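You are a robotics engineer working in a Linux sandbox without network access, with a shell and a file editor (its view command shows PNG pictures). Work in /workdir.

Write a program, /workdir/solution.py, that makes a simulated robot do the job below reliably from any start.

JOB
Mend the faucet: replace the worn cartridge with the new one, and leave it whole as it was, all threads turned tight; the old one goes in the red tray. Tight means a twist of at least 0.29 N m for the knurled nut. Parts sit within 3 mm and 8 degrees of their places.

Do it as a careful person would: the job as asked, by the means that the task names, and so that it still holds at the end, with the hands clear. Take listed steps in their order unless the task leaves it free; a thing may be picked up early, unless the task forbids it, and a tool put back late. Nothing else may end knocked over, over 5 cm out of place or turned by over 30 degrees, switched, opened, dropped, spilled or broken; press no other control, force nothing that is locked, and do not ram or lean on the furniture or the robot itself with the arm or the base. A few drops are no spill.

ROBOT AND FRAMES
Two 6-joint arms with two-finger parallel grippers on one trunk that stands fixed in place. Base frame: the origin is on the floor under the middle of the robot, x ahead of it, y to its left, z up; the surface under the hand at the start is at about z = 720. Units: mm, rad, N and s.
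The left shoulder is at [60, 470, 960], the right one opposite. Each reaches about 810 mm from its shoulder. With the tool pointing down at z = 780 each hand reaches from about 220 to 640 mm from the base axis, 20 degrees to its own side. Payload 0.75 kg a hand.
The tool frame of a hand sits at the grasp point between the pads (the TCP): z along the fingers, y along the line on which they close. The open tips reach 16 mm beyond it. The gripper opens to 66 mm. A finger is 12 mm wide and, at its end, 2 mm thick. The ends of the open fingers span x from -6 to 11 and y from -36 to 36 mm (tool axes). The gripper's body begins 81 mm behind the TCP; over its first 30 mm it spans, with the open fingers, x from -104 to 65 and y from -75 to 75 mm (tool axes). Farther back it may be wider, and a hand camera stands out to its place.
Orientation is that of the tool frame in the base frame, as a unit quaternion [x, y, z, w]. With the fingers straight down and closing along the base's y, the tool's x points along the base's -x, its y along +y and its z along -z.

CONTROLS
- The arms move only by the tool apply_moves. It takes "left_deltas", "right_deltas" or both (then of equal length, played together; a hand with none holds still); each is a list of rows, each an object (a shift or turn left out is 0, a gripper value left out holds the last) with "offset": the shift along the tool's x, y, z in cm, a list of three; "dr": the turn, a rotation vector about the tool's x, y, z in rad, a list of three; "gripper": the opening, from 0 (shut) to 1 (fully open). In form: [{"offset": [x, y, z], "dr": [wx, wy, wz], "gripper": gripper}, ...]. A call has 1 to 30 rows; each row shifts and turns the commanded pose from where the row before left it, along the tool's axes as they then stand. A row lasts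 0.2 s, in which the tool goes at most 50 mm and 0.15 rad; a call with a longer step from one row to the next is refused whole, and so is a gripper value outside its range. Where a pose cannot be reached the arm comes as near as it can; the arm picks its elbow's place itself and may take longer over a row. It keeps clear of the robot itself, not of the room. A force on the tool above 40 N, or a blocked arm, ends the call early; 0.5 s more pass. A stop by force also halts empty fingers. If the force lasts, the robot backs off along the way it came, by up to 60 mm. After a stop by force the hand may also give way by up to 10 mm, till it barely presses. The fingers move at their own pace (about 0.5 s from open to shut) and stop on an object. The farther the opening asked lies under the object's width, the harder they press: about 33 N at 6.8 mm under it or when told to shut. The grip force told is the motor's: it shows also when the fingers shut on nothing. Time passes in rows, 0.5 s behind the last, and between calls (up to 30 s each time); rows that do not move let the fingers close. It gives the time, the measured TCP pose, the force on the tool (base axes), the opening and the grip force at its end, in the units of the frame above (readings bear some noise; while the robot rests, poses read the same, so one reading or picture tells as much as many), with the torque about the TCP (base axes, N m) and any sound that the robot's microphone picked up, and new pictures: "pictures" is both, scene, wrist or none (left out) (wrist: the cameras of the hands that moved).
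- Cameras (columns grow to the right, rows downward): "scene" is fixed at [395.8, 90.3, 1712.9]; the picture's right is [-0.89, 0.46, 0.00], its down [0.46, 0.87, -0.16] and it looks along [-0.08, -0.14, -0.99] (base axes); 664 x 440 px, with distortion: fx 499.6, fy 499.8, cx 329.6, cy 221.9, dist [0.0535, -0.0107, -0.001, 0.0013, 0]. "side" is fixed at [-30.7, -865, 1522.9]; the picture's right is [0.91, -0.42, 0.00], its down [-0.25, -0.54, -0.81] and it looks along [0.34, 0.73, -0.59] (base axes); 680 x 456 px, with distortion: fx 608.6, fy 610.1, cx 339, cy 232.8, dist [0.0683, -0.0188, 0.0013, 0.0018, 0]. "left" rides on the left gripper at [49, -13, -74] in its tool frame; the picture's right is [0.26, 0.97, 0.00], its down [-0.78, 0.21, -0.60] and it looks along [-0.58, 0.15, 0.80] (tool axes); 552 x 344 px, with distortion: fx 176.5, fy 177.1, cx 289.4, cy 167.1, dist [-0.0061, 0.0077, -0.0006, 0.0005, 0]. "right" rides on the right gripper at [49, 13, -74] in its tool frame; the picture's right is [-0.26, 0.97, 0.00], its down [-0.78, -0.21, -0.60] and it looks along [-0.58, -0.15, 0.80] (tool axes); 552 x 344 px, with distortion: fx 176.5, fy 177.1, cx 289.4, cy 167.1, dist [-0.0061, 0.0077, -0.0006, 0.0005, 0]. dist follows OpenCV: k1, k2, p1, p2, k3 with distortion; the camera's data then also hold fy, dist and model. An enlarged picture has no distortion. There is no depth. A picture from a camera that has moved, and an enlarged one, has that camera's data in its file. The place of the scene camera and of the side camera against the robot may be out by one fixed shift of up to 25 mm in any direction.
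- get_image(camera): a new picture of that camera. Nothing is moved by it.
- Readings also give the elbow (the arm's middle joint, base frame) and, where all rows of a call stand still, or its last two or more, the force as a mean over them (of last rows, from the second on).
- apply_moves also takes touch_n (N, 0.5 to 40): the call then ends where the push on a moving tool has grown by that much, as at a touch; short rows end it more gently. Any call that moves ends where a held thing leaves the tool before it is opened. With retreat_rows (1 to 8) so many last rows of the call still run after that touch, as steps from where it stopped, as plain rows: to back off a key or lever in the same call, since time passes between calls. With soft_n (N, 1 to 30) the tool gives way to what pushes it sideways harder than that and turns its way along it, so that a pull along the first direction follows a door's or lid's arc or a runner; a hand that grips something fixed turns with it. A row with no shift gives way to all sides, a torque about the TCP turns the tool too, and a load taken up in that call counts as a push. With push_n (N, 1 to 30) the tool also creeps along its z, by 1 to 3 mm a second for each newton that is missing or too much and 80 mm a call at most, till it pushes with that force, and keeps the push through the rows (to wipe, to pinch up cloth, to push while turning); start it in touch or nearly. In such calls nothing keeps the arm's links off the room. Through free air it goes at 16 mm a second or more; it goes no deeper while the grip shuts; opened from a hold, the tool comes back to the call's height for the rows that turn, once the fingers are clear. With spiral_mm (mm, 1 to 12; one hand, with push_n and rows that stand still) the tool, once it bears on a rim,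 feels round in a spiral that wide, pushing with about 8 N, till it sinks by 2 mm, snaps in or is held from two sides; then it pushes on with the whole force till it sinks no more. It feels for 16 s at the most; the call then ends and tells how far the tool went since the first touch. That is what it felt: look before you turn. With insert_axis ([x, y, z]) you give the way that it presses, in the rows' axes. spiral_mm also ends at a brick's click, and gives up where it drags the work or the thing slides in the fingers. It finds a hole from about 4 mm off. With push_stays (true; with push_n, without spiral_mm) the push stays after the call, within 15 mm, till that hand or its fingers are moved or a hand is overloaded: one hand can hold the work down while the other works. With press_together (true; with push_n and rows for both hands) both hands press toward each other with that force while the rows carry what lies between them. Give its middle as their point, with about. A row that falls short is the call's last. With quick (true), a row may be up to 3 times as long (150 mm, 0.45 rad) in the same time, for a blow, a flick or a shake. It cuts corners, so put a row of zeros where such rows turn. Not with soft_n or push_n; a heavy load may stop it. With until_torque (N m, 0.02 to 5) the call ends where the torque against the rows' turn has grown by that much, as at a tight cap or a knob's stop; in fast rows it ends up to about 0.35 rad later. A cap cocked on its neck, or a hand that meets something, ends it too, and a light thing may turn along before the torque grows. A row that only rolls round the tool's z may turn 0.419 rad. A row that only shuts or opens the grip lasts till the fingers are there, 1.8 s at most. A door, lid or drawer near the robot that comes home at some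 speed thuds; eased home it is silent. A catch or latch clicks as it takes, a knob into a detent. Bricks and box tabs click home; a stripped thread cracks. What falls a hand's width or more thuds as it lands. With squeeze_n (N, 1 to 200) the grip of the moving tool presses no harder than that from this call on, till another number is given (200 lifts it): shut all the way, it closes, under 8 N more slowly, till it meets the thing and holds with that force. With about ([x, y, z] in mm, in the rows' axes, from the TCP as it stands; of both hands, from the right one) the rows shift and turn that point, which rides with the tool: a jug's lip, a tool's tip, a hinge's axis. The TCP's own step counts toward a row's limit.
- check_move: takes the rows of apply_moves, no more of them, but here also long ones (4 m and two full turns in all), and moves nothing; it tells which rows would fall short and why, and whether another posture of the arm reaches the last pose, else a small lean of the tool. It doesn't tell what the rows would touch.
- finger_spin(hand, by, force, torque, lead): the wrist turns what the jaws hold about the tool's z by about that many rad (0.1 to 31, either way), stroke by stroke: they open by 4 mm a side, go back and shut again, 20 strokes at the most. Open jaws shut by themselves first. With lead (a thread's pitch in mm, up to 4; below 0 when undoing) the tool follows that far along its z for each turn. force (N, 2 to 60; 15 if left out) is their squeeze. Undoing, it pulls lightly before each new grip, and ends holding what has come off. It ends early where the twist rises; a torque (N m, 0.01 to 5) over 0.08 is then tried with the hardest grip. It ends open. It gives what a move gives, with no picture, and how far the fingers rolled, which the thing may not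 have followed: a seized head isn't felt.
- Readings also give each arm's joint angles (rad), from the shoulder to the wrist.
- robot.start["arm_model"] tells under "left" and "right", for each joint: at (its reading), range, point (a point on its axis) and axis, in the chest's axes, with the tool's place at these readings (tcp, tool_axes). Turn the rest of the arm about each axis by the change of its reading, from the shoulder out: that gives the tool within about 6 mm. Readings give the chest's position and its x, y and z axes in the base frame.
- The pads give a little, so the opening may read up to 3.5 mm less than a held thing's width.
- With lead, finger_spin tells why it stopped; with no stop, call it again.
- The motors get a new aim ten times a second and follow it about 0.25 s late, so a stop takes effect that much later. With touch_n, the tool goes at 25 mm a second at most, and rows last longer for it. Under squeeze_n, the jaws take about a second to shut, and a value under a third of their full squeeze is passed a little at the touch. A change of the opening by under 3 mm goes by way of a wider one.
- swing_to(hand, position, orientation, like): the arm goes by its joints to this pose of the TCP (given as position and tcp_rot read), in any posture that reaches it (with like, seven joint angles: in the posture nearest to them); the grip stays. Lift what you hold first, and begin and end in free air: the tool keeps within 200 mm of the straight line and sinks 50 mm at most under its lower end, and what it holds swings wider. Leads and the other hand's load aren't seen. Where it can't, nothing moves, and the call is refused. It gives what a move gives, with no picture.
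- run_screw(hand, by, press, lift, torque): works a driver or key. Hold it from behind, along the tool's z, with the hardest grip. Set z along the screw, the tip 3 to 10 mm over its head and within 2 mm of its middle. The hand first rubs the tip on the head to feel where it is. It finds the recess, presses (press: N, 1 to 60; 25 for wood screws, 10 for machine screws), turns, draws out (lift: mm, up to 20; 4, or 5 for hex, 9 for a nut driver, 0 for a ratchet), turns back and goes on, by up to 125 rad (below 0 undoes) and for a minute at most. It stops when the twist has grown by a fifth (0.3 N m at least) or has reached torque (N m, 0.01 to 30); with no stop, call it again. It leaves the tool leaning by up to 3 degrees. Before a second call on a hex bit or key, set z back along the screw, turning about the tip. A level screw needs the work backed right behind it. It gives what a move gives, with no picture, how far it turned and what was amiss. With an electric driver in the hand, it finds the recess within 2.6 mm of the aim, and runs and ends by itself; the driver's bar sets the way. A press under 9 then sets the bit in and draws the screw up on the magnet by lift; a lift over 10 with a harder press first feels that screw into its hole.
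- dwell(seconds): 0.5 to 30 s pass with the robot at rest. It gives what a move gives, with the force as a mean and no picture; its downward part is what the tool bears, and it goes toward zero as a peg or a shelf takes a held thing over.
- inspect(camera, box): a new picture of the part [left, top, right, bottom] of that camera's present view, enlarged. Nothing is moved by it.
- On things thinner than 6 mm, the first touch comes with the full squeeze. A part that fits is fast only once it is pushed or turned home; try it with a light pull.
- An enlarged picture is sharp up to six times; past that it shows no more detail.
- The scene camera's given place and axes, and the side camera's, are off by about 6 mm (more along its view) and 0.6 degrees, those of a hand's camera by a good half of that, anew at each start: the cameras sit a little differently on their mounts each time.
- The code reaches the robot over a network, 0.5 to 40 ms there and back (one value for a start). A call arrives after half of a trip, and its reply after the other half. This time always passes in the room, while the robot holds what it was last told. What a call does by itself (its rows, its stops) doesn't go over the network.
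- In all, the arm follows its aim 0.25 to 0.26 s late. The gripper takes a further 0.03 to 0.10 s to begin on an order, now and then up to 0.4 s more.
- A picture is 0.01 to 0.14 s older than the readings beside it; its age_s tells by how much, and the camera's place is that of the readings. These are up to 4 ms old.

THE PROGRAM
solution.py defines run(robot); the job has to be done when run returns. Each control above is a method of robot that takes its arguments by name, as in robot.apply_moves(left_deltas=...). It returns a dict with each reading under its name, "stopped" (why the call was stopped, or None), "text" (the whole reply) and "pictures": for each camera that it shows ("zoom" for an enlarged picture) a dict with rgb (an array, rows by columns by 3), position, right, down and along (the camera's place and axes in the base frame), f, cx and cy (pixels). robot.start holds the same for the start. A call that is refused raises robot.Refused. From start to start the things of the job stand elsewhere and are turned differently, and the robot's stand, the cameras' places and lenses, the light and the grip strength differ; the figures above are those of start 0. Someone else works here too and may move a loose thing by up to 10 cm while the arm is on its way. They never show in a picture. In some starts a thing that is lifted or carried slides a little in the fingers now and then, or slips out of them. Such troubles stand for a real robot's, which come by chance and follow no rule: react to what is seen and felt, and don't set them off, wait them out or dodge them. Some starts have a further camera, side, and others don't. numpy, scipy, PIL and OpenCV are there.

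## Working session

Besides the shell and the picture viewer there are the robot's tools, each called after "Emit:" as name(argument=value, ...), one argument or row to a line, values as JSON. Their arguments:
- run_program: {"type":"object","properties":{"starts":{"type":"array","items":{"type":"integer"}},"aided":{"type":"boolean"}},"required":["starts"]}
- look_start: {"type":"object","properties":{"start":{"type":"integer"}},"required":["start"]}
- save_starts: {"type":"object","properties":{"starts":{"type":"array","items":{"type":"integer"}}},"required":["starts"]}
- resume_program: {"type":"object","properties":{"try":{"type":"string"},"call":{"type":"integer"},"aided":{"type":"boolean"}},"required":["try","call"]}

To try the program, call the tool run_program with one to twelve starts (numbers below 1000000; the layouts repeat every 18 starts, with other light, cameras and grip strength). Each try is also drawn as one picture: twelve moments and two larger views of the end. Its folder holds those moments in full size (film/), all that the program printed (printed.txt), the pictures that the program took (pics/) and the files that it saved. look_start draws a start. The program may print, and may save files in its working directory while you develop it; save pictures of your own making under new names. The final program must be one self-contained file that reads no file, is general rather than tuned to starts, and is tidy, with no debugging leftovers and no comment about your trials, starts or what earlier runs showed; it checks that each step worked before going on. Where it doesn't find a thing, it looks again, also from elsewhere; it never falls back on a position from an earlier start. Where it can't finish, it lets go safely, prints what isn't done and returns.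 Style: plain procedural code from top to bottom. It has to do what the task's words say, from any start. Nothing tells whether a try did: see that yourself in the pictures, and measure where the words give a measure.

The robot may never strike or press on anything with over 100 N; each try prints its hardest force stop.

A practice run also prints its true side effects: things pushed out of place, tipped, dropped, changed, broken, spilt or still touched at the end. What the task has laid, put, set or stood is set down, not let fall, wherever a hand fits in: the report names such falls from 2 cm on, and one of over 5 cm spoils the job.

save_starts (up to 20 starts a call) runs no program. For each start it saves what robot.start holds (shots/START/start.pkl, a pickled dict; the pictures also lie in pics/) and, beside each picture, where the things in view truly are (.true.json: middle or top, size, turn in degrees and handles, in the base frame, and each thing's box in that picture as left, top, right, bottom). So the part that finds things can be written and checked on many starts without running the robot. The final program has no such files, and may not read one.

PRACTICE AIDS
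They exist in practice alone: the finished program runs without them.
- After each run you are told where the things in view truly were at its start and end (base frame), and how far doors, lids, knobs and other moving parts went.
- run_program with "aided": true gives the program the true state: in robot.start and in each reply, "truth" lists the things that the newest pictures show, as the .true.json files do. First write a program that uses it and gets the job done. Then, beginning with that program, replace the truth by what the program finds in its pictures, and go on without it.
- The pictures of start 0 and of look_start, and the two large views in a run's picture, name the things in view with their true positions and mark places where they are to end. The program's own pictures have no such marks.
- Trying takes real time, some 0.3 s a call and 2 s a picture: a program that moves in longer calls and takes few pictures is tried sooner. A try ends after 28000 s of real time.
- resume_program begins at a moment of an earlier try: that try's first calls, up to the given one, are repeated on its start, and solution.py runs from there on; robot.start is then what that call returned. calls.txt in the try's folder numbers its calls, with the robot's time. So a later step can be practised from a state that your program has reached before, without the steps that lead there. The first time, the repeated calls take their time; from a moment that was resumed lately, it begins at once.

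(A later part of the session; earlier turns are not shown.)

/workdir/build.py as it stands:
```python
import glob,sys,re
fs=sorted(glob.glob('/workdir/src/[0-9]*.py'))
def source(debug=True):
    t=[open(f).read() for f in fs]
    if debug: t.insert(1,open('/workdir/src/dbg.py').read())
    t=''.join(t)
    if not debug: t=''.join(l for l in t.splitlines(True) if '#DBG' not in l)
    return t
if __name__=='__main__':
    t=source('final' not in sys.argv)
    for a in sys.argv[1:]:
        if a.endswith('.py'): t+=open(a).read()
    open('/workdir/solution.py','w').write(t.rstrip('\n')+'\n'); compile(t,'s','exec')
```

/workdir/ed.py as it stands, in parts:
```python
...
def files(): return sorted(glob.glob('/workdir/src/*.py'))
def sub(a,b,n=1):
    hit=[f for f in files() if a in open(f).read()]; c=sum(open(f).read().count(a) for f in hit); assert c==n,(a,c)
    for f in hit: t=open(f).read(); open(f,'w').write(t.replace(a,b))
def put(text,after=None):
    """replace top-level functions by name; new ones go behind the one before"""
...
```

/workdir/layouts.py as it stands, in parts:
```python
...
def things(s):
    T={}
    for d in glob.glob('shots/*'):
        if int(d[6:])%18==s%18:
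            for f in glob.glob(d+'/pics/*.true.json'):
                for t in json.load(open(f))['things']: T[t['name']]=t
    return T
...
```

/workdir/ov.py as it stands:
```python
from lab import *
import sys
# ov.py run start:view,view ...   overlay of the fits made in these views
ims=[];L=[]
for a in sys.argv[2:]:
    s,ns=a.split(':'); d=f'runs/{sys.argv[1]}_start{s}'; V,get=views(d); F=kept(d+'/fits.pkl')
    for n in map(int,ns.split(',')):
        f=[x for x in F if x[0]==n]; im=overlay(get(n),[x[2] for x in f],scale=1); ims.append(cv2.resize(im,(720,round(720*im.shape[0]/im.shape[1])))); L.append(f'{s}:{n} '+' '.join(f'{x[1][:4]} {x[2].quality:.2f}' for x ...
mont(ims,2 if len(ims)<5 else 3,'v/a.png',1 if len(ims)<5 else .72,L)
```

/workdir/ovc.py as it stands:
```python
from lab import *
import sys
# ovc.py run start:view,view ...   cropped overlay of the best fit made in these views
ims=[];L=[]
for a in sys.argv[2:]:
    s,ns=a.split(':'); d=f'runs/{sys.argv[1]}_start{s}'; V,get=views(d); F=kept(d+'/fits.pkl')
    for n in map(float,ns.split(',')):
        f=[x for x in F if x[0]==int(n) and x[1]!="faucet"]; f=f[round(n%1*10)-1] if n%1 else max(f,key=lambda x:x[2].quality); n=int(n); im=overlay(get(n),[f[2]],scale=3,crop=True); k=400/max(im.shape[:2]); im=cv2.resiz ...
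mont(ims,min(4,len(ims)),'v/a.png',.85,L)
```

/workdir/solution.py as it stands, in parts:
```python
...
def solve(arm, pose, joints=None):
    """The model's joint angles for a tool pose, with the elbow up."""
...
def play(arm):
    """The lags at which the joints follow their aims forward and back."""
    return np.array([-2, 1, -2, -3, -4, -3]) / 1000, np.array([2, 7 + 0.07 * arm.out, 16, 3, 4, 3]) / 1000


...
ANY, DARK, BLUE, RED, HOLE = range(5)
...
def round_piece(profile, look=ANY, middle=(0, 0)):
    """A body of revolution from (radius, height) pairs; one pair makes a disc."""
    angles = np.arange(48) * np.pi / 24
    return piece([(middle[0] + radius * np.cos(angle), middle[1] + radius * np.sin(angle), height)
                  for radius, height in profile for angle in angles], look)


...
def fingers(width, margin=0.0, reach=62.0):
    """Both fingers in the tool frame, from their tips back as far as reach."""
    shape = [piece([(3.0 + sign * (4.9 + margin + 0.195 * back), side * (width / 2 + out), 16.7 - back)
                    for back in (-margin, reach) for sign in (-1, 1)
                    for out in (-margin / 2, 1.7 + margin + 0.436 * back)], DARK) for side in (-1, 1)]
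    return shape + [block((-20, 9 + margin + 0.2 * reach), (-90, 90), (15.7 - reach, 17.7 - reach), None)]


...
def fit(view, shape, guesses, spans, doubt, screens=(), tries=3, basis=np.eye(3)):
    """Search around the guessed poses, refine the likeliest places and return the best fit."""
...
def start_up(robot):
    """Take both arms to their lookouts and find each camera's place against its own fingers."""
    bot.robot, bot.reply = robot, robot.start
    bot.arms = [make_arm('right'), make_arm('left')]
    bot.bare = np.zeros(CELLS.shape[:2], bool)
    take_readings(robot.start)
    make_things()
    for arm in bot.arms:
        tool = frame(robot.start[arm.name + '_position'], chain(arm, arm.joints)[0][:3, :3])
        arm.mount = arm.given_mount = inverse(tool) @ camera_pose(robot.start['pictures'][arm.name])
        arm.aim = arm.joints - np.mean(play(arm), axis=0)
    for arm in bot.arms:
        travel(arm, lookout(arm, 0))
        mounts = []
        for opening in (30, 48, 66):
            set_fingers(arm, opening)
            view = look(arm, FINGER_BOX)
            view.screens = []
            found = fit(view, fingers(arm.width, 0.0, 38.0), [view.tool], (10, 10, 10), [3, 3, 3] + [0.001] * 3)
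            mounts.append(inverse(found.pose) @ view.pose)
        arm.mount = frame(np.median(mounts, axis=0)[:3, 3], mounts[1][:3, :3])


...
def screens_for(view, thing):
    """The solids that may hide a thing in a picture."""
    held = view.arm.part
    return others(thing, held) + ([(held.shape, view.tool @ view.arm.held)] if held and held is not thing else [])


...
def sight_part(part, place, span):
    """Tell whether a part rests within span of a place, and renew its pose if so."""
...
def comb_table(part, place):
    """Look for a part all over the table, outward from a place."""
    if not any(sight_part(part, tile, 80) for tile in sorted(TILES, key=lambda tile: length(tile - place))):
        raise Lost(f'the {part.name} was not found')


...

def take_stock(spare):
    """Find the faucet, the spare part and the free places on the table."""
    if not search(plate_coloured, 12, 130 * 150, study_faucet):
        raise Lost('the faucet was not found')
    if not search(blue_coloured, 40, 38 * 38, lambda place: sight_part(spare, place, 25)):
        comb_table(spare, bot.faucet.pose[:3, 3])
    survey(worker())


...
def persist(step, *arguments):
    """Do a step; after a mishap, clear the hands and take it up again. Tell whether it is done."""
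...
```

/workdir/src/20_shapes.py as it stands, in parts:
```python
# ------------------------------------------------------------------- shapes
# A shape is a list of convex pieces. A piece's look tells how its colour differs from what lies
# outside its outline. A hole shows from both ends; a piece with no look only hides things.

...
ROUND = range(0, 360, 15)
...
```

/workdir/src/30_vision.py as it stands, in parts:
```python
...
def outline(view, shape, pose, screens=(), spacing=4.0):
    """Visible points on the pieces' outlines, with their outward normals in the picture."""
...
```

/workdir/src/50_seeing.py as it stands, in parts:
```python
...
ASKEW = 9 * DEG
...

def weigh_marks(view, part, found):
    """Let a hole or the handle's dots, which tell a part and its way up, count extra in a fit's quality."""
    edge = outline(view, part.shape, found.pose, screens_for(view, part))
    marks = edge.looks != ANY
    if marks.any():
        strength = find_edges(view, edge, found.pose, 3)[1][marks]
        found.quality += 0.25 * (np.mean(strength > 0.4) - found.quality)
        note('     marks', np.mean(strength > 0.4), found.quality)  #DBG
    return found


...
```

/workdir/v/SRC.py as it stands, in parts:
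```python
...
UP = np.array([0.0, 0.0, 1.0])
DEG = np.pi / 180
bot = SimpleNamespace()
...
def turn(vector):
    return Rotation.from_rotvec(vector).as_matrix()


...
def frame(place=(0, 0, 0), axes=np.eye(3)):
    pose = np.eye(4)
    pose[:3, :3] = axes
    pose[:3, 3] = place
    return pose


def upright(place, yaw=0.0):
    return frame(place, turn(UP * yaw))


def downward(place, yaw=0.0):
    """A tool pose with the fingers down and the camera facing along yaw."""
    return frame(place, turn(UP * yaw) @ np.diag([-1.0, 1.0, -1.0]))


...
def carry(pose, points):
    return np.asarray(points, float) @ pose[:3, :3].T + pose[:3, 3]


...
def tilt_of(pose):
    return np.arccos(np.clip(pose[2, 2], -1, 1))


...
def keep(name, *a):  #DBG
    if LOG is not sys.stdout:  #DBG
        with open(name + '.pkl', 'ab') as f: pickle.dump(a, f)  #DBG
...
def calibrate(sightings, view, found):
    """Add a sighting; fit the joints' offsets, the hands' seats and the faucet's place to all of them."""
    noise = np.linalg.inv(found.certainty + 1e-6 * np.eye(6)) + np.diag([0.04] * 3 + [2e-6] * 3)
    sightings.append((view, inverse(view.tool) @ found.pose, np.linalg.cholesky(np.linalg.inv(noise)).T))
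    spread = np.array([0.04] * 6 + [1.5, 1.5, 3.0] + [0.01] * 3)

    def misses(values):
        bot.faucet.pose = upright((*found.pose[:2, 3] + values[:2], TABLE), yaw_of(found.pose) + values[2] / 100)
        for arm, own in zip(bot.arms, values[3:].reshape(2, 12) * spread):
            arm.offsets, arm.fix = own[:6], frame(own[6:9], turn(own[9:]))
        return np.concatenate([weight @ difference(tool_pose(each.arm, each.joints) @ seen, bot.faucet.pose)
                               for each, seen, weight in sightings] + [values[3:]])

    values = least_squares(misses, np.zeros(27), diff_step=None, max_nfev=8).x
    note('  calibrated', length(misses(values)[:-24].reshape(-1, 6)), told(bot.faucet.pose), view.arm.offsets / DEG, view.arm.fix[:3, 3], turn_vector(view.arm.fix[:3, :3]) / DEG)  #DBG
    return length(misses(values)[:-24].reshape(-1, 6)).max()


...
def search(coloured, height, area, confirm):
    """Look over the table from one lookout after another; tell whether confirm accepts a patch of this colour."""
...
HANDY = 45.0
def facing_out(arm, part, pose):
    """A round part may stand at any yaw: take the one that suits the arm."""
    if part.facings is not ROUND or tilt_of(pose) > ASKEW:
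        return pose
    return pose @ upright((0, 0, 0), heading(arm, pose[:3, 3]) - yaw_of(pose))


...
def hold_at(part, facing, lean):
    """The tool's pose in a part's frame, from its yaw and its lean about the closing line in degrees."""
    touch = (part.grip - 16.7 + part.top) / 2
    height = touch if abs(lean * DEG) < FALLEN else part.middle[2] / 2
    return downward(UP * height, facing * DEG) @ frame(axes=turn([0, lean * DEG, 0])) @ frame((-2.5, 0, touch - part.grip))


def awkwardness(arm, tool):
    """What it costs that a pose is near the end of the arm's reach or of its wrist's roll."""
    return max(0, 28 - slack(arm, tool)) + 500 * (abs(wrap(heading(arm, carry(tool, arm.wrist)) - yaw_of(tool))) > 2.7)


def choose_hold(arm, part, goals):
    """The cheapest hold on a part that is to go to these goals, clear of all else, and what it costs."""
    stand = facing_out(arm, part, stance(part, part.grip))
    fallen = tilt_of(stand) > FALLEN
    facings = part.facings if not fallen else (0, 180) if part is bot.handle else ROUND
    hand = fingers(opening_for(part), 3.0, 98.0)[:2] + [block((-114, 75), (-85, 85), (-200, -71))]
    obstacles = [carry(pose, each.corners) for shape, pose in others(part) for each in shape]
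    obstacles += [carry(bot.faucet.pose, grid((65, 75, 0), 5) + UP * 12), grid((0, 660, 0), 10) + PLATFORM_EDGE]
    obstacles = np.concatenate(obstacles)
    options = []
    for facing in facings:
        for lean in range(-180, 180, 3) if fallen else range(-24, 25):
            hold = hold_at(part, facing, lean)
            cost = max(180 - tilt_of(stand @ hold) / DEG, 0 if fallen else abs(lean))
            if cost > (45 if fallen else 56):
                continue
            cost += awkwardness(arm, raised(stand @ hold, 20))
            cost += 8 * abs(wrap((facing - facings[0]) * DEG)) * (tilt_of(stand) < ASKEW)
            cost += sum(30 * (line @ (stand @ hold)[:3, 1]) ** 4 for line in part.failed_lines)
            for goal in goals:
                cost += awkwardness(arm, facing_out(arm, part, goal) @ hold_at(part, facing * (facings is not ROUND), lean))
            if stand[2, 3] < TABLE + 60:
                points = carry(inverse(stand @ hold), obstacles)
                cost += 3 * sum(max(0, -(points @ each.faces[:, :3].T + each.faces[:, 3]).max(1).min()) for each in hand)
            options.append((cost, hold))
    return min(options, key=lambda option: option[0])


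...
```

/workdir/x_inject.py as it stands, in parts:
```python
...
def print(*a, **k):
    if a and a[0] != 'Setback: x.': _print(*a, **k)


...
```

```bash
cd /workdir && awk 'length>120{print FILENAME": "FNR": "length": "$0}' solution.py; grep -n "DBG" src/[0-9]*.py | cut -c1-170; cat ed.py; cat src/dbg.py; cat > lint.py <<'EOF'
import ast,re,builtins
src=open('solution.py').read(); t=ast.parse(src)
top={n.name for n in t.body if isinstance(n,(ast.FunctionDef,ast.ClassDef))}
for n in t.body:
    if isinstance(n,ast.Assign):
        for x in ast.walk(n.targets[0]):
            if isinstance(x,ast.Name): top.add(x.id)
    if isinstance(n,(ast.Import,ast.ImportFrom)):
        for a in n.names: top.add(a.asname or a.name)
loads=[x.id for x in ast.walk(t) if isinstance(x,ast.Name) and isinstance(x.ctx,ast.Load)]
print('unused top:',[n for n in top if n not in loads])
for f in t.body:
    if isinstance(f,ast.FunctionDef):
        st={x.id for x in ast.walk(f) if isinstance(x,ast.Name) and isinstance(x.ctx,ast.Store)}|{x.arg for x in ast.walk(f) if isinstance(x,ast.arg)}|{x.name for x in ast.walk(f) if isinstance(x,(ast.FunctionDef,ast.ExceptHandler)) and x is not f and x.name}
        ld={x.id for x in ast.walk(f) if isinstance(x,ast.Name) and isinstance(x.ctx,ast.Load)}
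        if st&top: print(f.name,'shadows',st&top)
        if st-ld-{'_'}: print(f.name,'unused',st-ld-{'_'})
        if ld-st-top-set(dir(builtins)): print(f.name,'undefined',ld-st-top-set(dir(builtins)))
attrs={x.attr for x in ast.walk(t) if isinstance(x,ast.Attribute) and isinstance(x.ctx,ast.Load)}
kw=set()
for x in ast.walk(t):
    if isinstance(x,ast.Call) and getattr(x.func,'id','') in('SimpleNamespace','make_part'): kw|={k.arg for k in x.keywords}
    if isinstance(x,ast.Attribute) and isinstance(x.ctx,ast.Store): kw.add(x.attr)
print('unused fields',kw-attrs)
EOF
python3 lint.py
```

```text
solution.py: 795: 123:         pose = upright(place + UP * 100, out) @ frame(axes=turn([0, -lean, 0])) @ downward(UP * height / np.cos(lean), yaw)
solution.py: 1118: 123:     return downward(UP * height, facing * DEG) @ frame(axes=turn([0, lean * DEG, 0])) @ frame((-2.5, 0, touch - part.grip))
solution.py: 1146: 124:                 cost += awkwardness(arm, facing_out(arm, part, goal) @ hold_at(part, facing * (facings is not ROUND), lean))
solution.py: 1149: 121:                 cost += 3 * sum(max(0, -(points @ each.faces[:, :3].T + each.faces[:, 3]).max(1).min()) for each in hand)
solution.py: 1241: 123:     bulks = [(carry(bot.faucet.pose, (0, along, 0)), size - part.grip) for along, size in ((0, 125), (110, 70), (180, 70))]
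solution.py: 1368: 121:         if (mover is arm and part in bot.stack) if on_top else cost < HANDY * (1 + moves) and tilt_of(part.pose) < ASKEW:
src/10_arm.py:132:        before = (arm.joints, arm.aim)  #DBG
src/10_arm.py:135:        trace(arm, rows, opening, options, before)  #DBG
src/10_arm.py:154:        note('      set_aim', bot.reply['t'], ((arm.joints - arm.aim) * 1e3).round().astype(int), bot.reply['stopped'] or '', bot.reply.get('heard') or 
src/10_arm.py:193:            note('      travel', difference(pose, tool_pose(arm)) * [1, 1, 1, 57, 57, 57])  #DBG
src/10_arm.py:228:    note('      nudge', error * [1, 1, 1, 57, 57, 57], 'rise', rise, 'step', (step * 1e3).round(1), 'strain', strain(arm))  #DBG
src/10_arm.py:229:    bot.step = step  #DBG
src/10_arm.py:241:    note('      settled', error_to(arm, pose) * [1, 1, 1, 57, 57, 57], _)  #DBG
src/10_arm.py:258:    note('      crept', error_to(arm, pose) * [1, 1, 1, 57, 57, 57], 'strain', strain(arm))  #DBG
src/30_vision.py:18:    trace_view(view, reply)  #DBG
src/30_vision.py:179:                           targets=targets, strength=strength, miss=miss, edge=edge, hits=hits,  #DBG
src/45_calibrate.py:23:            note('mount', arm.name, found.quality, (mounts[-1] - arm.mount)[:3, 3])  #DBG
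src/45_calibrate.py:53:        note('   plate', plate.quality, told(plate.pose)); trace_fit('faucet', view, results[-1])  #DBG
src/45_calibrate.py:71:    note('  calibrated', length(misses(values)[:-24].reshape(-1, 6)), told(bot.faucet.pose), view.arm.offsets / DEG, view.arm.fix[:3, 3], turn_vect
src/50_seeing.py:38:    trace_fit(thing.name, view, found, guesses, spans, screens_for(view, thing))  #DBG
src/50_seeing.py:49:        note('     marks', np.mean(strength > 0.4), found.quality)  #DBG
src/50_seeing.py:89:        trace_fit(part.name, view, found, [guess], None, screens_for(view, part))  #DBG
src/50_seeing.py:101:    note('   ON', part.name, told(inverse(bot.faucet.pose) @ part.pose))  #DBG
src/50_seeing.py:114:        trace_held(view, found, span)  #DBG
src/50_seeing.py:130:    note('    lug', np.array(scores) * 10, told(part.pose))  #DBG
src/50_seeing.py:222:    note('== find', part.name, bot.reply['t'])  #DBG
src/50_seeing.py:236:        note('   tray', place, places)  #DBG
src/55_handling.py:130:    note('== pick_up', arm.name, part.name, bot.reply['t'], told(inverse(hold)))  #DBG
src/55_handling.py:180:        note('   spot', CELLS[cell], room[cell]); keep('bare', bot.bare.copy(), room, CELLS[cell])  #DBG
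src/55_handling.py:202:    note('== put_down', arm.name, arm.part.name, bot.reply['t'], told(spot))  #DBG
src/55_handling.py:227:        note('      home', error * [1, 1, 1, 57, 57, 57], arm.joints)  #DBG
src/55_handling.py:240:    note('== pass_over', giver.name, bot.reply['t'])  #DBG
src/55_handling.py:275:        note('   hold cost', cost)  #DBG
src/60_job.py:60:    note('== tighten', bot.reply['t'])  #DBG
src/60_job.py:83:    note('== lower', arm.name, part.name, bot.reply['t'])  #DBG
src/60_job.py:114:            note('   feel', size, told(inverse(bot.faucet.pose) @ tool_pose(arm) @ arm.held))  #DBG
src/60_job.py:136:    note('   pressed', told(inverse(bot.faucet.pose) @ tool_pose(arm) @ arm.held))  #DBG
src/60_job.py:154:    note('   over tray', near.sum(), red_coloured(colours[near], None).mean())  #DBG
src/60_job.py:218:            note('MISHAP', mishap, traceback.format_exc())  #DBG
src/60_job.py:232:    keep('start', robot.start)  #DBG
import re,glob
def files(): return sorted(glob.glob('/workdir/src/*.py'))
def sub(a,b,n=1):
    hit=[f for f in files() if a in open(f).read()]; c=sum(open(f).read().count(a) for f in hit); assert c==n,(a,c)
    for f in hit: t=open(f).read(); open(f,'w').write(t.replace(a,b))
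def put(text,after=None):
    """replace top-level functions by name; new ones go behind the one before"""
    for body in re.split(r'(?m)^(?=def )',text.strip('\n'))[1:]:
        name=re.match(r'def (\w+)',body)[1]; body=body.rstrip('\n')+'\n\n\n'
        pat=lambda n:re.compile(r'(?ms)^def %s\(.*?(?=^\S|\Z)'%n)
        hit=[f for f in files() if pat(name).search(open(f).read())]
        if hit: t=open(hit[0]).read(); open(hit[0],'w').write(pat(name).sub(lambda m:body,t,1))
        else:
            f=[f for f in files() if pat(after).search(open(f).read())][0]; t=open(f).read(); open(f,'w').write(pat(after).sub(lambda m:m[0].rstrip('\n')+'\n\n\n'+body,t,1))
        after=name
def drop(*names):
    for n in names:
        p=re.compile(r'(?ms)^def %s\(.*?(?=^\S|\Z)'%n); f=[f for f in files() if p.search(open(f).read())][0]; t=open(f).read(); open(f,'w').write(p.sub('',t,1))
import pickle, time, json, sys, traceback, os  #DBG
np.set_printoptions(suppress=True, linewidth=220, precision=2)  #DBG
LOG = open('log.txt', 'a', buffering=1) if 'runs' in os.getcwd() or 'workdir' not in os.getcwd() else sys.stdout  #DBG
def note(*a):  #DBG
    print(*[round(float(x), 2) if isinstance(x, (float, np.floating)) else '[' + ' '.join(f'{v:.1f}' if x.dtype.kind == 'f' else str(v) for v in x) + ']' if isinstance(x, np.ndarray) and x.ndim == 1 else x for x in a], file=LOG)  #DBG
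def trace(arm, aims, opening, options, before):  #DBG
    r = bot.reply; h = arm.name  #DBG
    note('        .', r['t'], h[0], len(aims), tool_pose(arm)[:3, 3].round(1), 'dq', (arm.joints - before[0]) * 1e3, 'lag', ((arm.joints - arm.aim) * 1e3).round().astype(int), 'F', np.round(r[h + '_contact_force']).astype(int), r[h + '_wrist_torque'][2], 'w', r[h + '_width'], r[h + '_grip_force'], options or '', ('HEARD ' + str(r['heard'])) if r.get('heard') else '', ('STOP ' + r['stopped']) if r['stopped'] else '', {k: v for k, v in r.items() if not k.startswith(('left_', 'right_', 'chest')) and 'allow a turn' not in k and k not in ('t', 'text', 'pictures', 'truth', 'stopped', 'heard')} or '')  #DBG
    keep('moves', r['t'], h, len(aims), before, arm.joints, arm.aim, r[h + '_contact_force'] + r[h + '_wrist_torque'], getattr(bot, 'step', None), [f.name for f in traceback.extract_stack()[-7:-2]]); bot.step = None  #DBG
def keep(name, *a):  #DBG
    if LOG is not sys.stdout:  #DBG
        with open(name + '.pkl', 'ab') as f: pickle.dump(a, f)  #DBG
def told(pose):  #DBG
    return np.r_[pose[:3, 3], pose[:2, 2] / DEG, yaw_of(pose) / DEG]  #DBG
def trace_view(view, reply):  #DBG
    bot.shots = view.number = getattr(bot, 'shots', 0) + 1; bot.truth = {t['name']: t for t in reply.get('truth') or []}  #DBG
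    keep('views', view.number, cv2.imencode('.png', view.image.astype(np.uint8))[1], {k: v for k, v in vars(view).items() if k not in ('image', 'arm')}, view.arm.name, view.arm.width, bot.truth, [f.name for f in traceback.extract_stack()[-6:-2]])  #DBG
def trace_fit(name, view, found, *args):  #DBG
    t = [t for n, t in getattr(bot, 'truth', {}).items() if name in n and 'centre' in t and 'leaf' not in n and (name != 'faucet' or 'handle' not in n)]  #DBG
    note('    see', view.number, name, 'q', found.quality, told(found.pose), *(('TRUE', t[0]['centre'], t[0]['yaw'], t[0]['tilt'], t[0]['foot_top_z']) if t else ()))  #DBG
    keep('fits', view.number, name, found, args)  #DBG
def trace_held(view, found, span):  #DBG
    arm = view.arm; note('    held', view.number, arm.part.name, 'q', found.quality, difference(inverse(view.tool) @ found.pose, np.eye(4)) * [1, 1, 1, 57, 57, 57], 'span', span)  #DBG
    if found.quality: trace_fit(arm.part.name, view, SimpleNamespace(**{**vars(found), 'pose': found.pose @ arm.held, 'edge': SimpleNamespace(**{**vars(found.edge), 'points': carry(inverse(arm.held), found.edge.points)})}), [view.tool @ arm.held], 'held', screens_for(view, arm.part))  #DBG
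unused top: []
error_to shadows {'rise'}
nudge shadows {'rise'}
wiggle shadows {'twist'}
piece shadows {'look'}
round_piece shadows {'look'}
block shadows {'look'}
faucet_shape shadows {'rise'}
handle_shape shadows {'rise'}
outline shadows {'run'}
edge_maps shadows {'look'}
find_edges shadows {'best'}
refine shadows {'placed'}
red_coloured unused {'wood'}
unused fields {None}
```

```bash
cd /workdir && rm -rf old/src6 && cp -r src old/src6 && cat > e10.py <<'EOF'
from ed import *
def rename(fn, a, b):
    pat=re.compile(r'(?ms)^def %s\(.*?(?=^\S|\Z)'%fn)
    f=[f for f in files() if pat.search(open(f).read())][0]; t=open(f).read()
    open(f,'w').write(pat.sub(lambda m:re.sub(r'\b%s\b'%a,b,m[0]),t,1))
rename('error_to','rise','climb'); rename('nudge','rise','climb'); rename('wiggle','twist','angle')
for f in ('piece','round_piece','block','outline','edge_maps'): rename(f,'look','kind')
for f in ('outline','scan','find_edges','weigh_marks'): rename(f,'looks','kinds')
rename('faucet_shape','rise','half'); rename('handle_shape','rise','skin')
rename('outline','run','way'); rename('find_edges','best','peak'); rename('refine','placed','places')
sub('''A piece's look tells how its colour differs from what lies
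# outside its outline. A hole shows from both ends; a piece with no look only hides things.''',
'''A piece's kind tells how its colour differs from what lies
# outside its outline. A hole shows from both ends; a piece of no kind only hides things.''')
sub(', diff_step=None','')
sub('''        pose = upright(place + UP * 100, out) @ frame(axes=turn([0, -lean, 0])) @ downward(UP * height / np.cos(lean), yaw)
''','''        axis = upright(place + UP * 100, out) @ frame(axes=turn([0, -lean, 0]))
        pose = axis @ downward(UP * height / np.cos(lean), yaw)
''')
sub('''    return downward(UP * height, facing * DEG) @ frame(axes=turn([0, lean * DEG, 0])) @ frame((-2.5, 0, touch - part.grip))
''','''    pads = downward(UP * height, facing * DEG) @ frame(axes=turn([0, lean * DEG, 0]))
    return pads @ frame((-2.5, 0, touch - part.grip))
''')
sub('''            for goal in goals:
                cost += awkwardness(arm, facing_out(arm, part, goal) @ hold_at(part, facing * (facings is not ROUND), lean))
''','''            final_hold = hold_at(part, facing * (facings is not ROUND), lean)
            cost += sum(awkwardness(arm, facing_out(arm, part, goal) @ final_hold) for goal in goals)
''')
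sub('''                cost += 3 * sum(max(0, -(points @ each.faces[:, :3].T + each.faces[:, 3]).max(1).min()) for each in hand)
''','''                gaps = [(points @ each.faces[:, :3].T + each.faces[:, 3]).max(1).min() for each in hand]
                cost -= 3 * np.minimum(gaps, 0).sum()
''')
sub('''    bulks = [(carry(bot.faucet.pose, (0, along, 0)), size - part.grip) for along, size in ((0, 125), (110, 70), (180, 70))]
''','''    bulks = [(carry(bot.faucet.pose, (0, along, 0)), size - part.grip)
             for along, size in ((0, 125), (110, 70), (180, 70))]
''')
sub('''        if (mover is arm and part in bot.stack) if on_top else cost < HANDY * (1 + moves) and tilt_of(part.pose) < ASKEW:
''','''        handy = cost < HANDY * (1 + moves) and tilt_of(part.pose) < ASKEW
        if (mover is arm and part in bot.stack) if on_top else handy:
''')
EOF
python3 e10.py && grep -n "trace_view" -B6 -A2 src/30_vision.py; grep -n "trace_fit(thing.name" -B2 -A2 src/50_seeing.py; tail -22 src/60_job.py; grep -n "\.look\b\|\.looks" ov.py ovc.py lab.py x_inject.py
```

```text
12-    arm.joints = solve(arm, camera_pose(picture) @ inverse(arm.given_mount), arm.joints)
13-    tool = tool_pose(arm)
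14-    view = SimpleNamespace(
15-        image=np.asarray(picture['rgb'], np.float32), focal=picture['f'], arm=arm, joints=arm.joints,
16-        centre=np.array([picture['cx'], picture['cy']]), tool=tool, pose=tool @ arm.mount,
17-        screens=[(fingers(arm.width, 1.2), tool)], maps=None)
18:    trace_view(view, reply)  #DBG
19-    return view
20-
36-    doubt = [50, 50, max(5, spans[2] - 3), tilt, tilt, 0.2]
37-    found = fit(view, thing.shape, guesses, spans, doubt, screens_for(view, thing), 5)
38:    trace_fit(thing.name, view, found, guesses, spans, screens_for(view, thing))  #DBG
39-    return found
40-
    clear_hands()
    for arm in sorted(bot.arms, key=lambda arm: tool_pose(arm)[2, 3]):
        rest(arm)


def run(robot):
    keep('start', robot.start)  #DBG
    start_up(robot)
    covers = [bot.ring, bot.nut, bot.dome, bot.handle]
    steps = [(take_stock, bot.new, 'find the faucet and the {}')]
    steps += [(take_off, part, 'take the {} off') for part in covers[::-1]]
    steps += [(discard, bot.worn, 'put the {} in the red tray')]
    steps += [(put_on, part, 'fit the {}') for part in [bot.new] + covers]
    steps += [(check_tray, bot.worn, 'make sure that the {} is in the red tray')]
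    while steps and persist(*steps[0][:2]):
        steps.pop(0)
    if not persist(withdraw):
        print('The hands may not be clear.')
    if steps:
        print('Not done: ' + '; '.join(text.format(part.name) for _, part, text in steps) + '.')
    else:
        print('The faucet is mended and the worn cartridge is in the red tray.')
```

```bash
cd /workdir && cat > e11.py <<'EOF'
from ed import *
sub('''    """Take both arms to their lookouts and find each camera's place against its own fingers."""
''','')
sub('''        arm.aim = arm.joints - np.mean(play(arm), axis=0)
    for arm in bot.arms:
''','''        arm.aim = arm.joints - np.mean(play(arm), axis=0)


def find_cameras():
    """Take both arms to their lookouts and find each camera's place against its own fingers."""
    for arm in bot.arms:
''')
sub('''def take_stock(spare):
    """Find the faucet, the spare part and the free places on the table."""''','''def take_stock():
    """Find the faucet, the new cartridge and the free places on the table."""''')
sub('sight_part(spare, place, 25)','sight_part(bot.new, place, 25)')
sub('comb_table(spare,','comb_table(bot.new,')
put('''
def run(robot):
    keep('start', robot.start)  #DBG
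    start_up(robot)
    covers = [bot.ring, bot.nut, bot.dome, bot.handle]
    steps = [('set up the cameras', find_cameras), ('find the faucet and the new cartridge', take_stock)]
    steps += [(f'take the {part.name} off', take_off, part) for part in covers[::-1]]
    steps += [('put the worn cartridge in the red tray', discard, bot.worn)]
    steps += [(f'fit the {part.name}', put_on, part) for part in [bot.new] + covers]
    steps += [('make sure that the worn cartridge is in the red tray', check_tray, bot.worn)]
    while steps and persist(*steps[0][1:]):
        steps.pop(0)
    if not persist(withdraw):
        print('The hands may not be clear.')
    if steps:
        print('Not done: ' + '; '.join(step[0] for step in steps) + '.')
    else:
        print('The faucet is mended and the worn cartridge is in the red tray.')
''')
t=open('build.py').read()
t=t.replace("if '#DBG' not in l)\n","if '#DBG' not in l)\n    if not debug: t=t.replace('    view = SimpleNamespace(\\n','    return SimpleNamespace(\\n').replace('maps=None)\\n    return view\\n','maps=None)\\n').replace('    found = fit(view, thing.shape, guesses, spans, doubt, screens_for(view, thing), 5)\\n    return found\\n','    return fit(view, thing.shape, guesses, spans, doubt, screens_for(view, thing), 5)\\n')\n")
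open('build.py','w').write(t)
EOF
python3 e11.py && python3 build.py final && python3 lint.py; awk 'length>120{print FILENAME": "FNR": "length": "$0}' solution.py; grep -n "kind" solution.py | cut -c1-140; md5sum solution.py
```

```text
unused top: ['run']
red_coloured unused {'wood'}
unused fields {None}
solution.py: 304: 121:     step = ways @ np.linalg.solve(jacobian[[0, 1, 2, 5]] @ ways, [0.7 * error[0], 0.7 * error[1], climb, 0.7 * error[5]])
394:# A shape is a list of convex pieces. A piece's kind tells how its colour differs from what lies
395:# outside its outline. A hole shows from both ends; a piece of no kind only hides things.
403:def piece(corners, kind=ANY):
408:    return SimpleNamespace(corners=corners, faces=faces, kind=kind)
411:def round_piece(profile, kind=ANY, middle=(0, 0)):
415:                  for radius, height in profile for angle in angles], kind)
418:def block(xs, ys, zs, kind=ANY):
419:    return piece([(x, y, z) for x in xs for y in ys for z in zs], kind)
578:        if part.kind is None:
592:    places, eye, kinds = carry(pose, points), view.pose[:3, 3], np.array([part.kind or 0 for part in shape])[owners]
594:    seen &= (kinds == HOLE) | ~hidden(places, eye, [(shape, pose)])
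595:    return SimpleNamespace(points=points[seen], normals=normals[seen], kinds=kinds[seen])
606:    """Blurred edge strength by kind, direction, row and column, at half size."""
616:            for kind, contrast in enumerate(CONTRASTS):
619:                    view.maps[kind, index + 8 * half] = cv2.GaussianBlur(fitting, (0, 0), 0.9)
631:    found = edge_maps(view)[edge.kinds[pick], directions, cells[..., 1], cells[..., 0]]
645:    fitting = (slope[:, 1:-1] * CONTRASTS[edge.kinds][:, None]).sum(-1) <= 0
908:    marks = edge.kinds != ANY
e88d5437e5eaae116854c840c4c5b7e9  solution.py
```

```bash
cd /workdir && grep -n "round_piece(" solution.py | grep -c "middle" ; cat > e12.py <<'EOF'
from ed import *
sub('''def round_piece(profile, kind=ANY, middle=(0, 0)):''','''def round_piece(profile, kind=ANY):''')
sub('''(middle[0] + radius * np.cos(angle), middle[1] + radius * np.sin(angle), height)''','''(radius * np.cos(angle), radius * np.sin(angle), height)''')
sub('''    step = ways @ np.linalg.solve(jacobian[[0, 1, 2, 5]] @ ways, [0.7 * error[0], 0.7 * error[1], climb, 0.7 * error[5]])
''','''    wanted = [0.7 * error[0], 0.7 * error[1], climb, 0.7 * error[5]]
    step = ways @ np.linalg.solve(jacobian[[0, 1, 2, 5]] @ ways, wanted)
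''')
EOF
python3 e12.py && python3 build.py final && python3 lint.py; awk 'length>120' solution.py; grep -no "round_piece(\[[^]]*\][^)]*)" solution.py; md5sum solution.py; cp solution.py final_a.py
```

```text
1
unused top: ['run']
red_coloured unused {'wood'}
unused fields {None}
436:round_piece([(radius, bottom), (radius, top)])
436:round_piece([(radius, top)])
437:round_piece([(bore, top)], HOLE if mouth > bore else ANY)
437:round_piece([(mouth, bottom)])
442:round_piece([(28, 17.1)])
443:round_piece([(24, 13), (24, 85)], None)
443:round_piece([(24.85, 85.2), (24.85, 86)], DARK)
445:round_piece([(20, 86), (20, 100.4)], None)
445:round_piece([(20, 100.4)])
445:round_piece([(18.35, 100.4)])
450:round_piece([(17.5, 0), (17.5, 35.2)])
450:round_piece([(17.5, 23.7)])
450:round_piece([(17.5, 35.2)])
451:round_piece([(12, 35.2), (12, 50.9)], None)
451:round_piece([(12, 50.9)])
457:round_piece([(24.5, 0), (24.5, 34.6), (23.8, 36), (20, 38), (12.1, 39.7)])
458:round_piece([(12.1, 39.7)], HOLE)
458:round_piece([(23, 0)])
463:round_piece([(1, 28.8)])
464:round_piece([(21.3, 0), (21.3, 21.9), (20.25, 24.9), (19.3, 26.4)])
468:round_piece([(20.6, 0)])
919:round_piece([(11, 38)])
2a7b82b880ba80c6f2f62aa6324961c9  solution.py
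```

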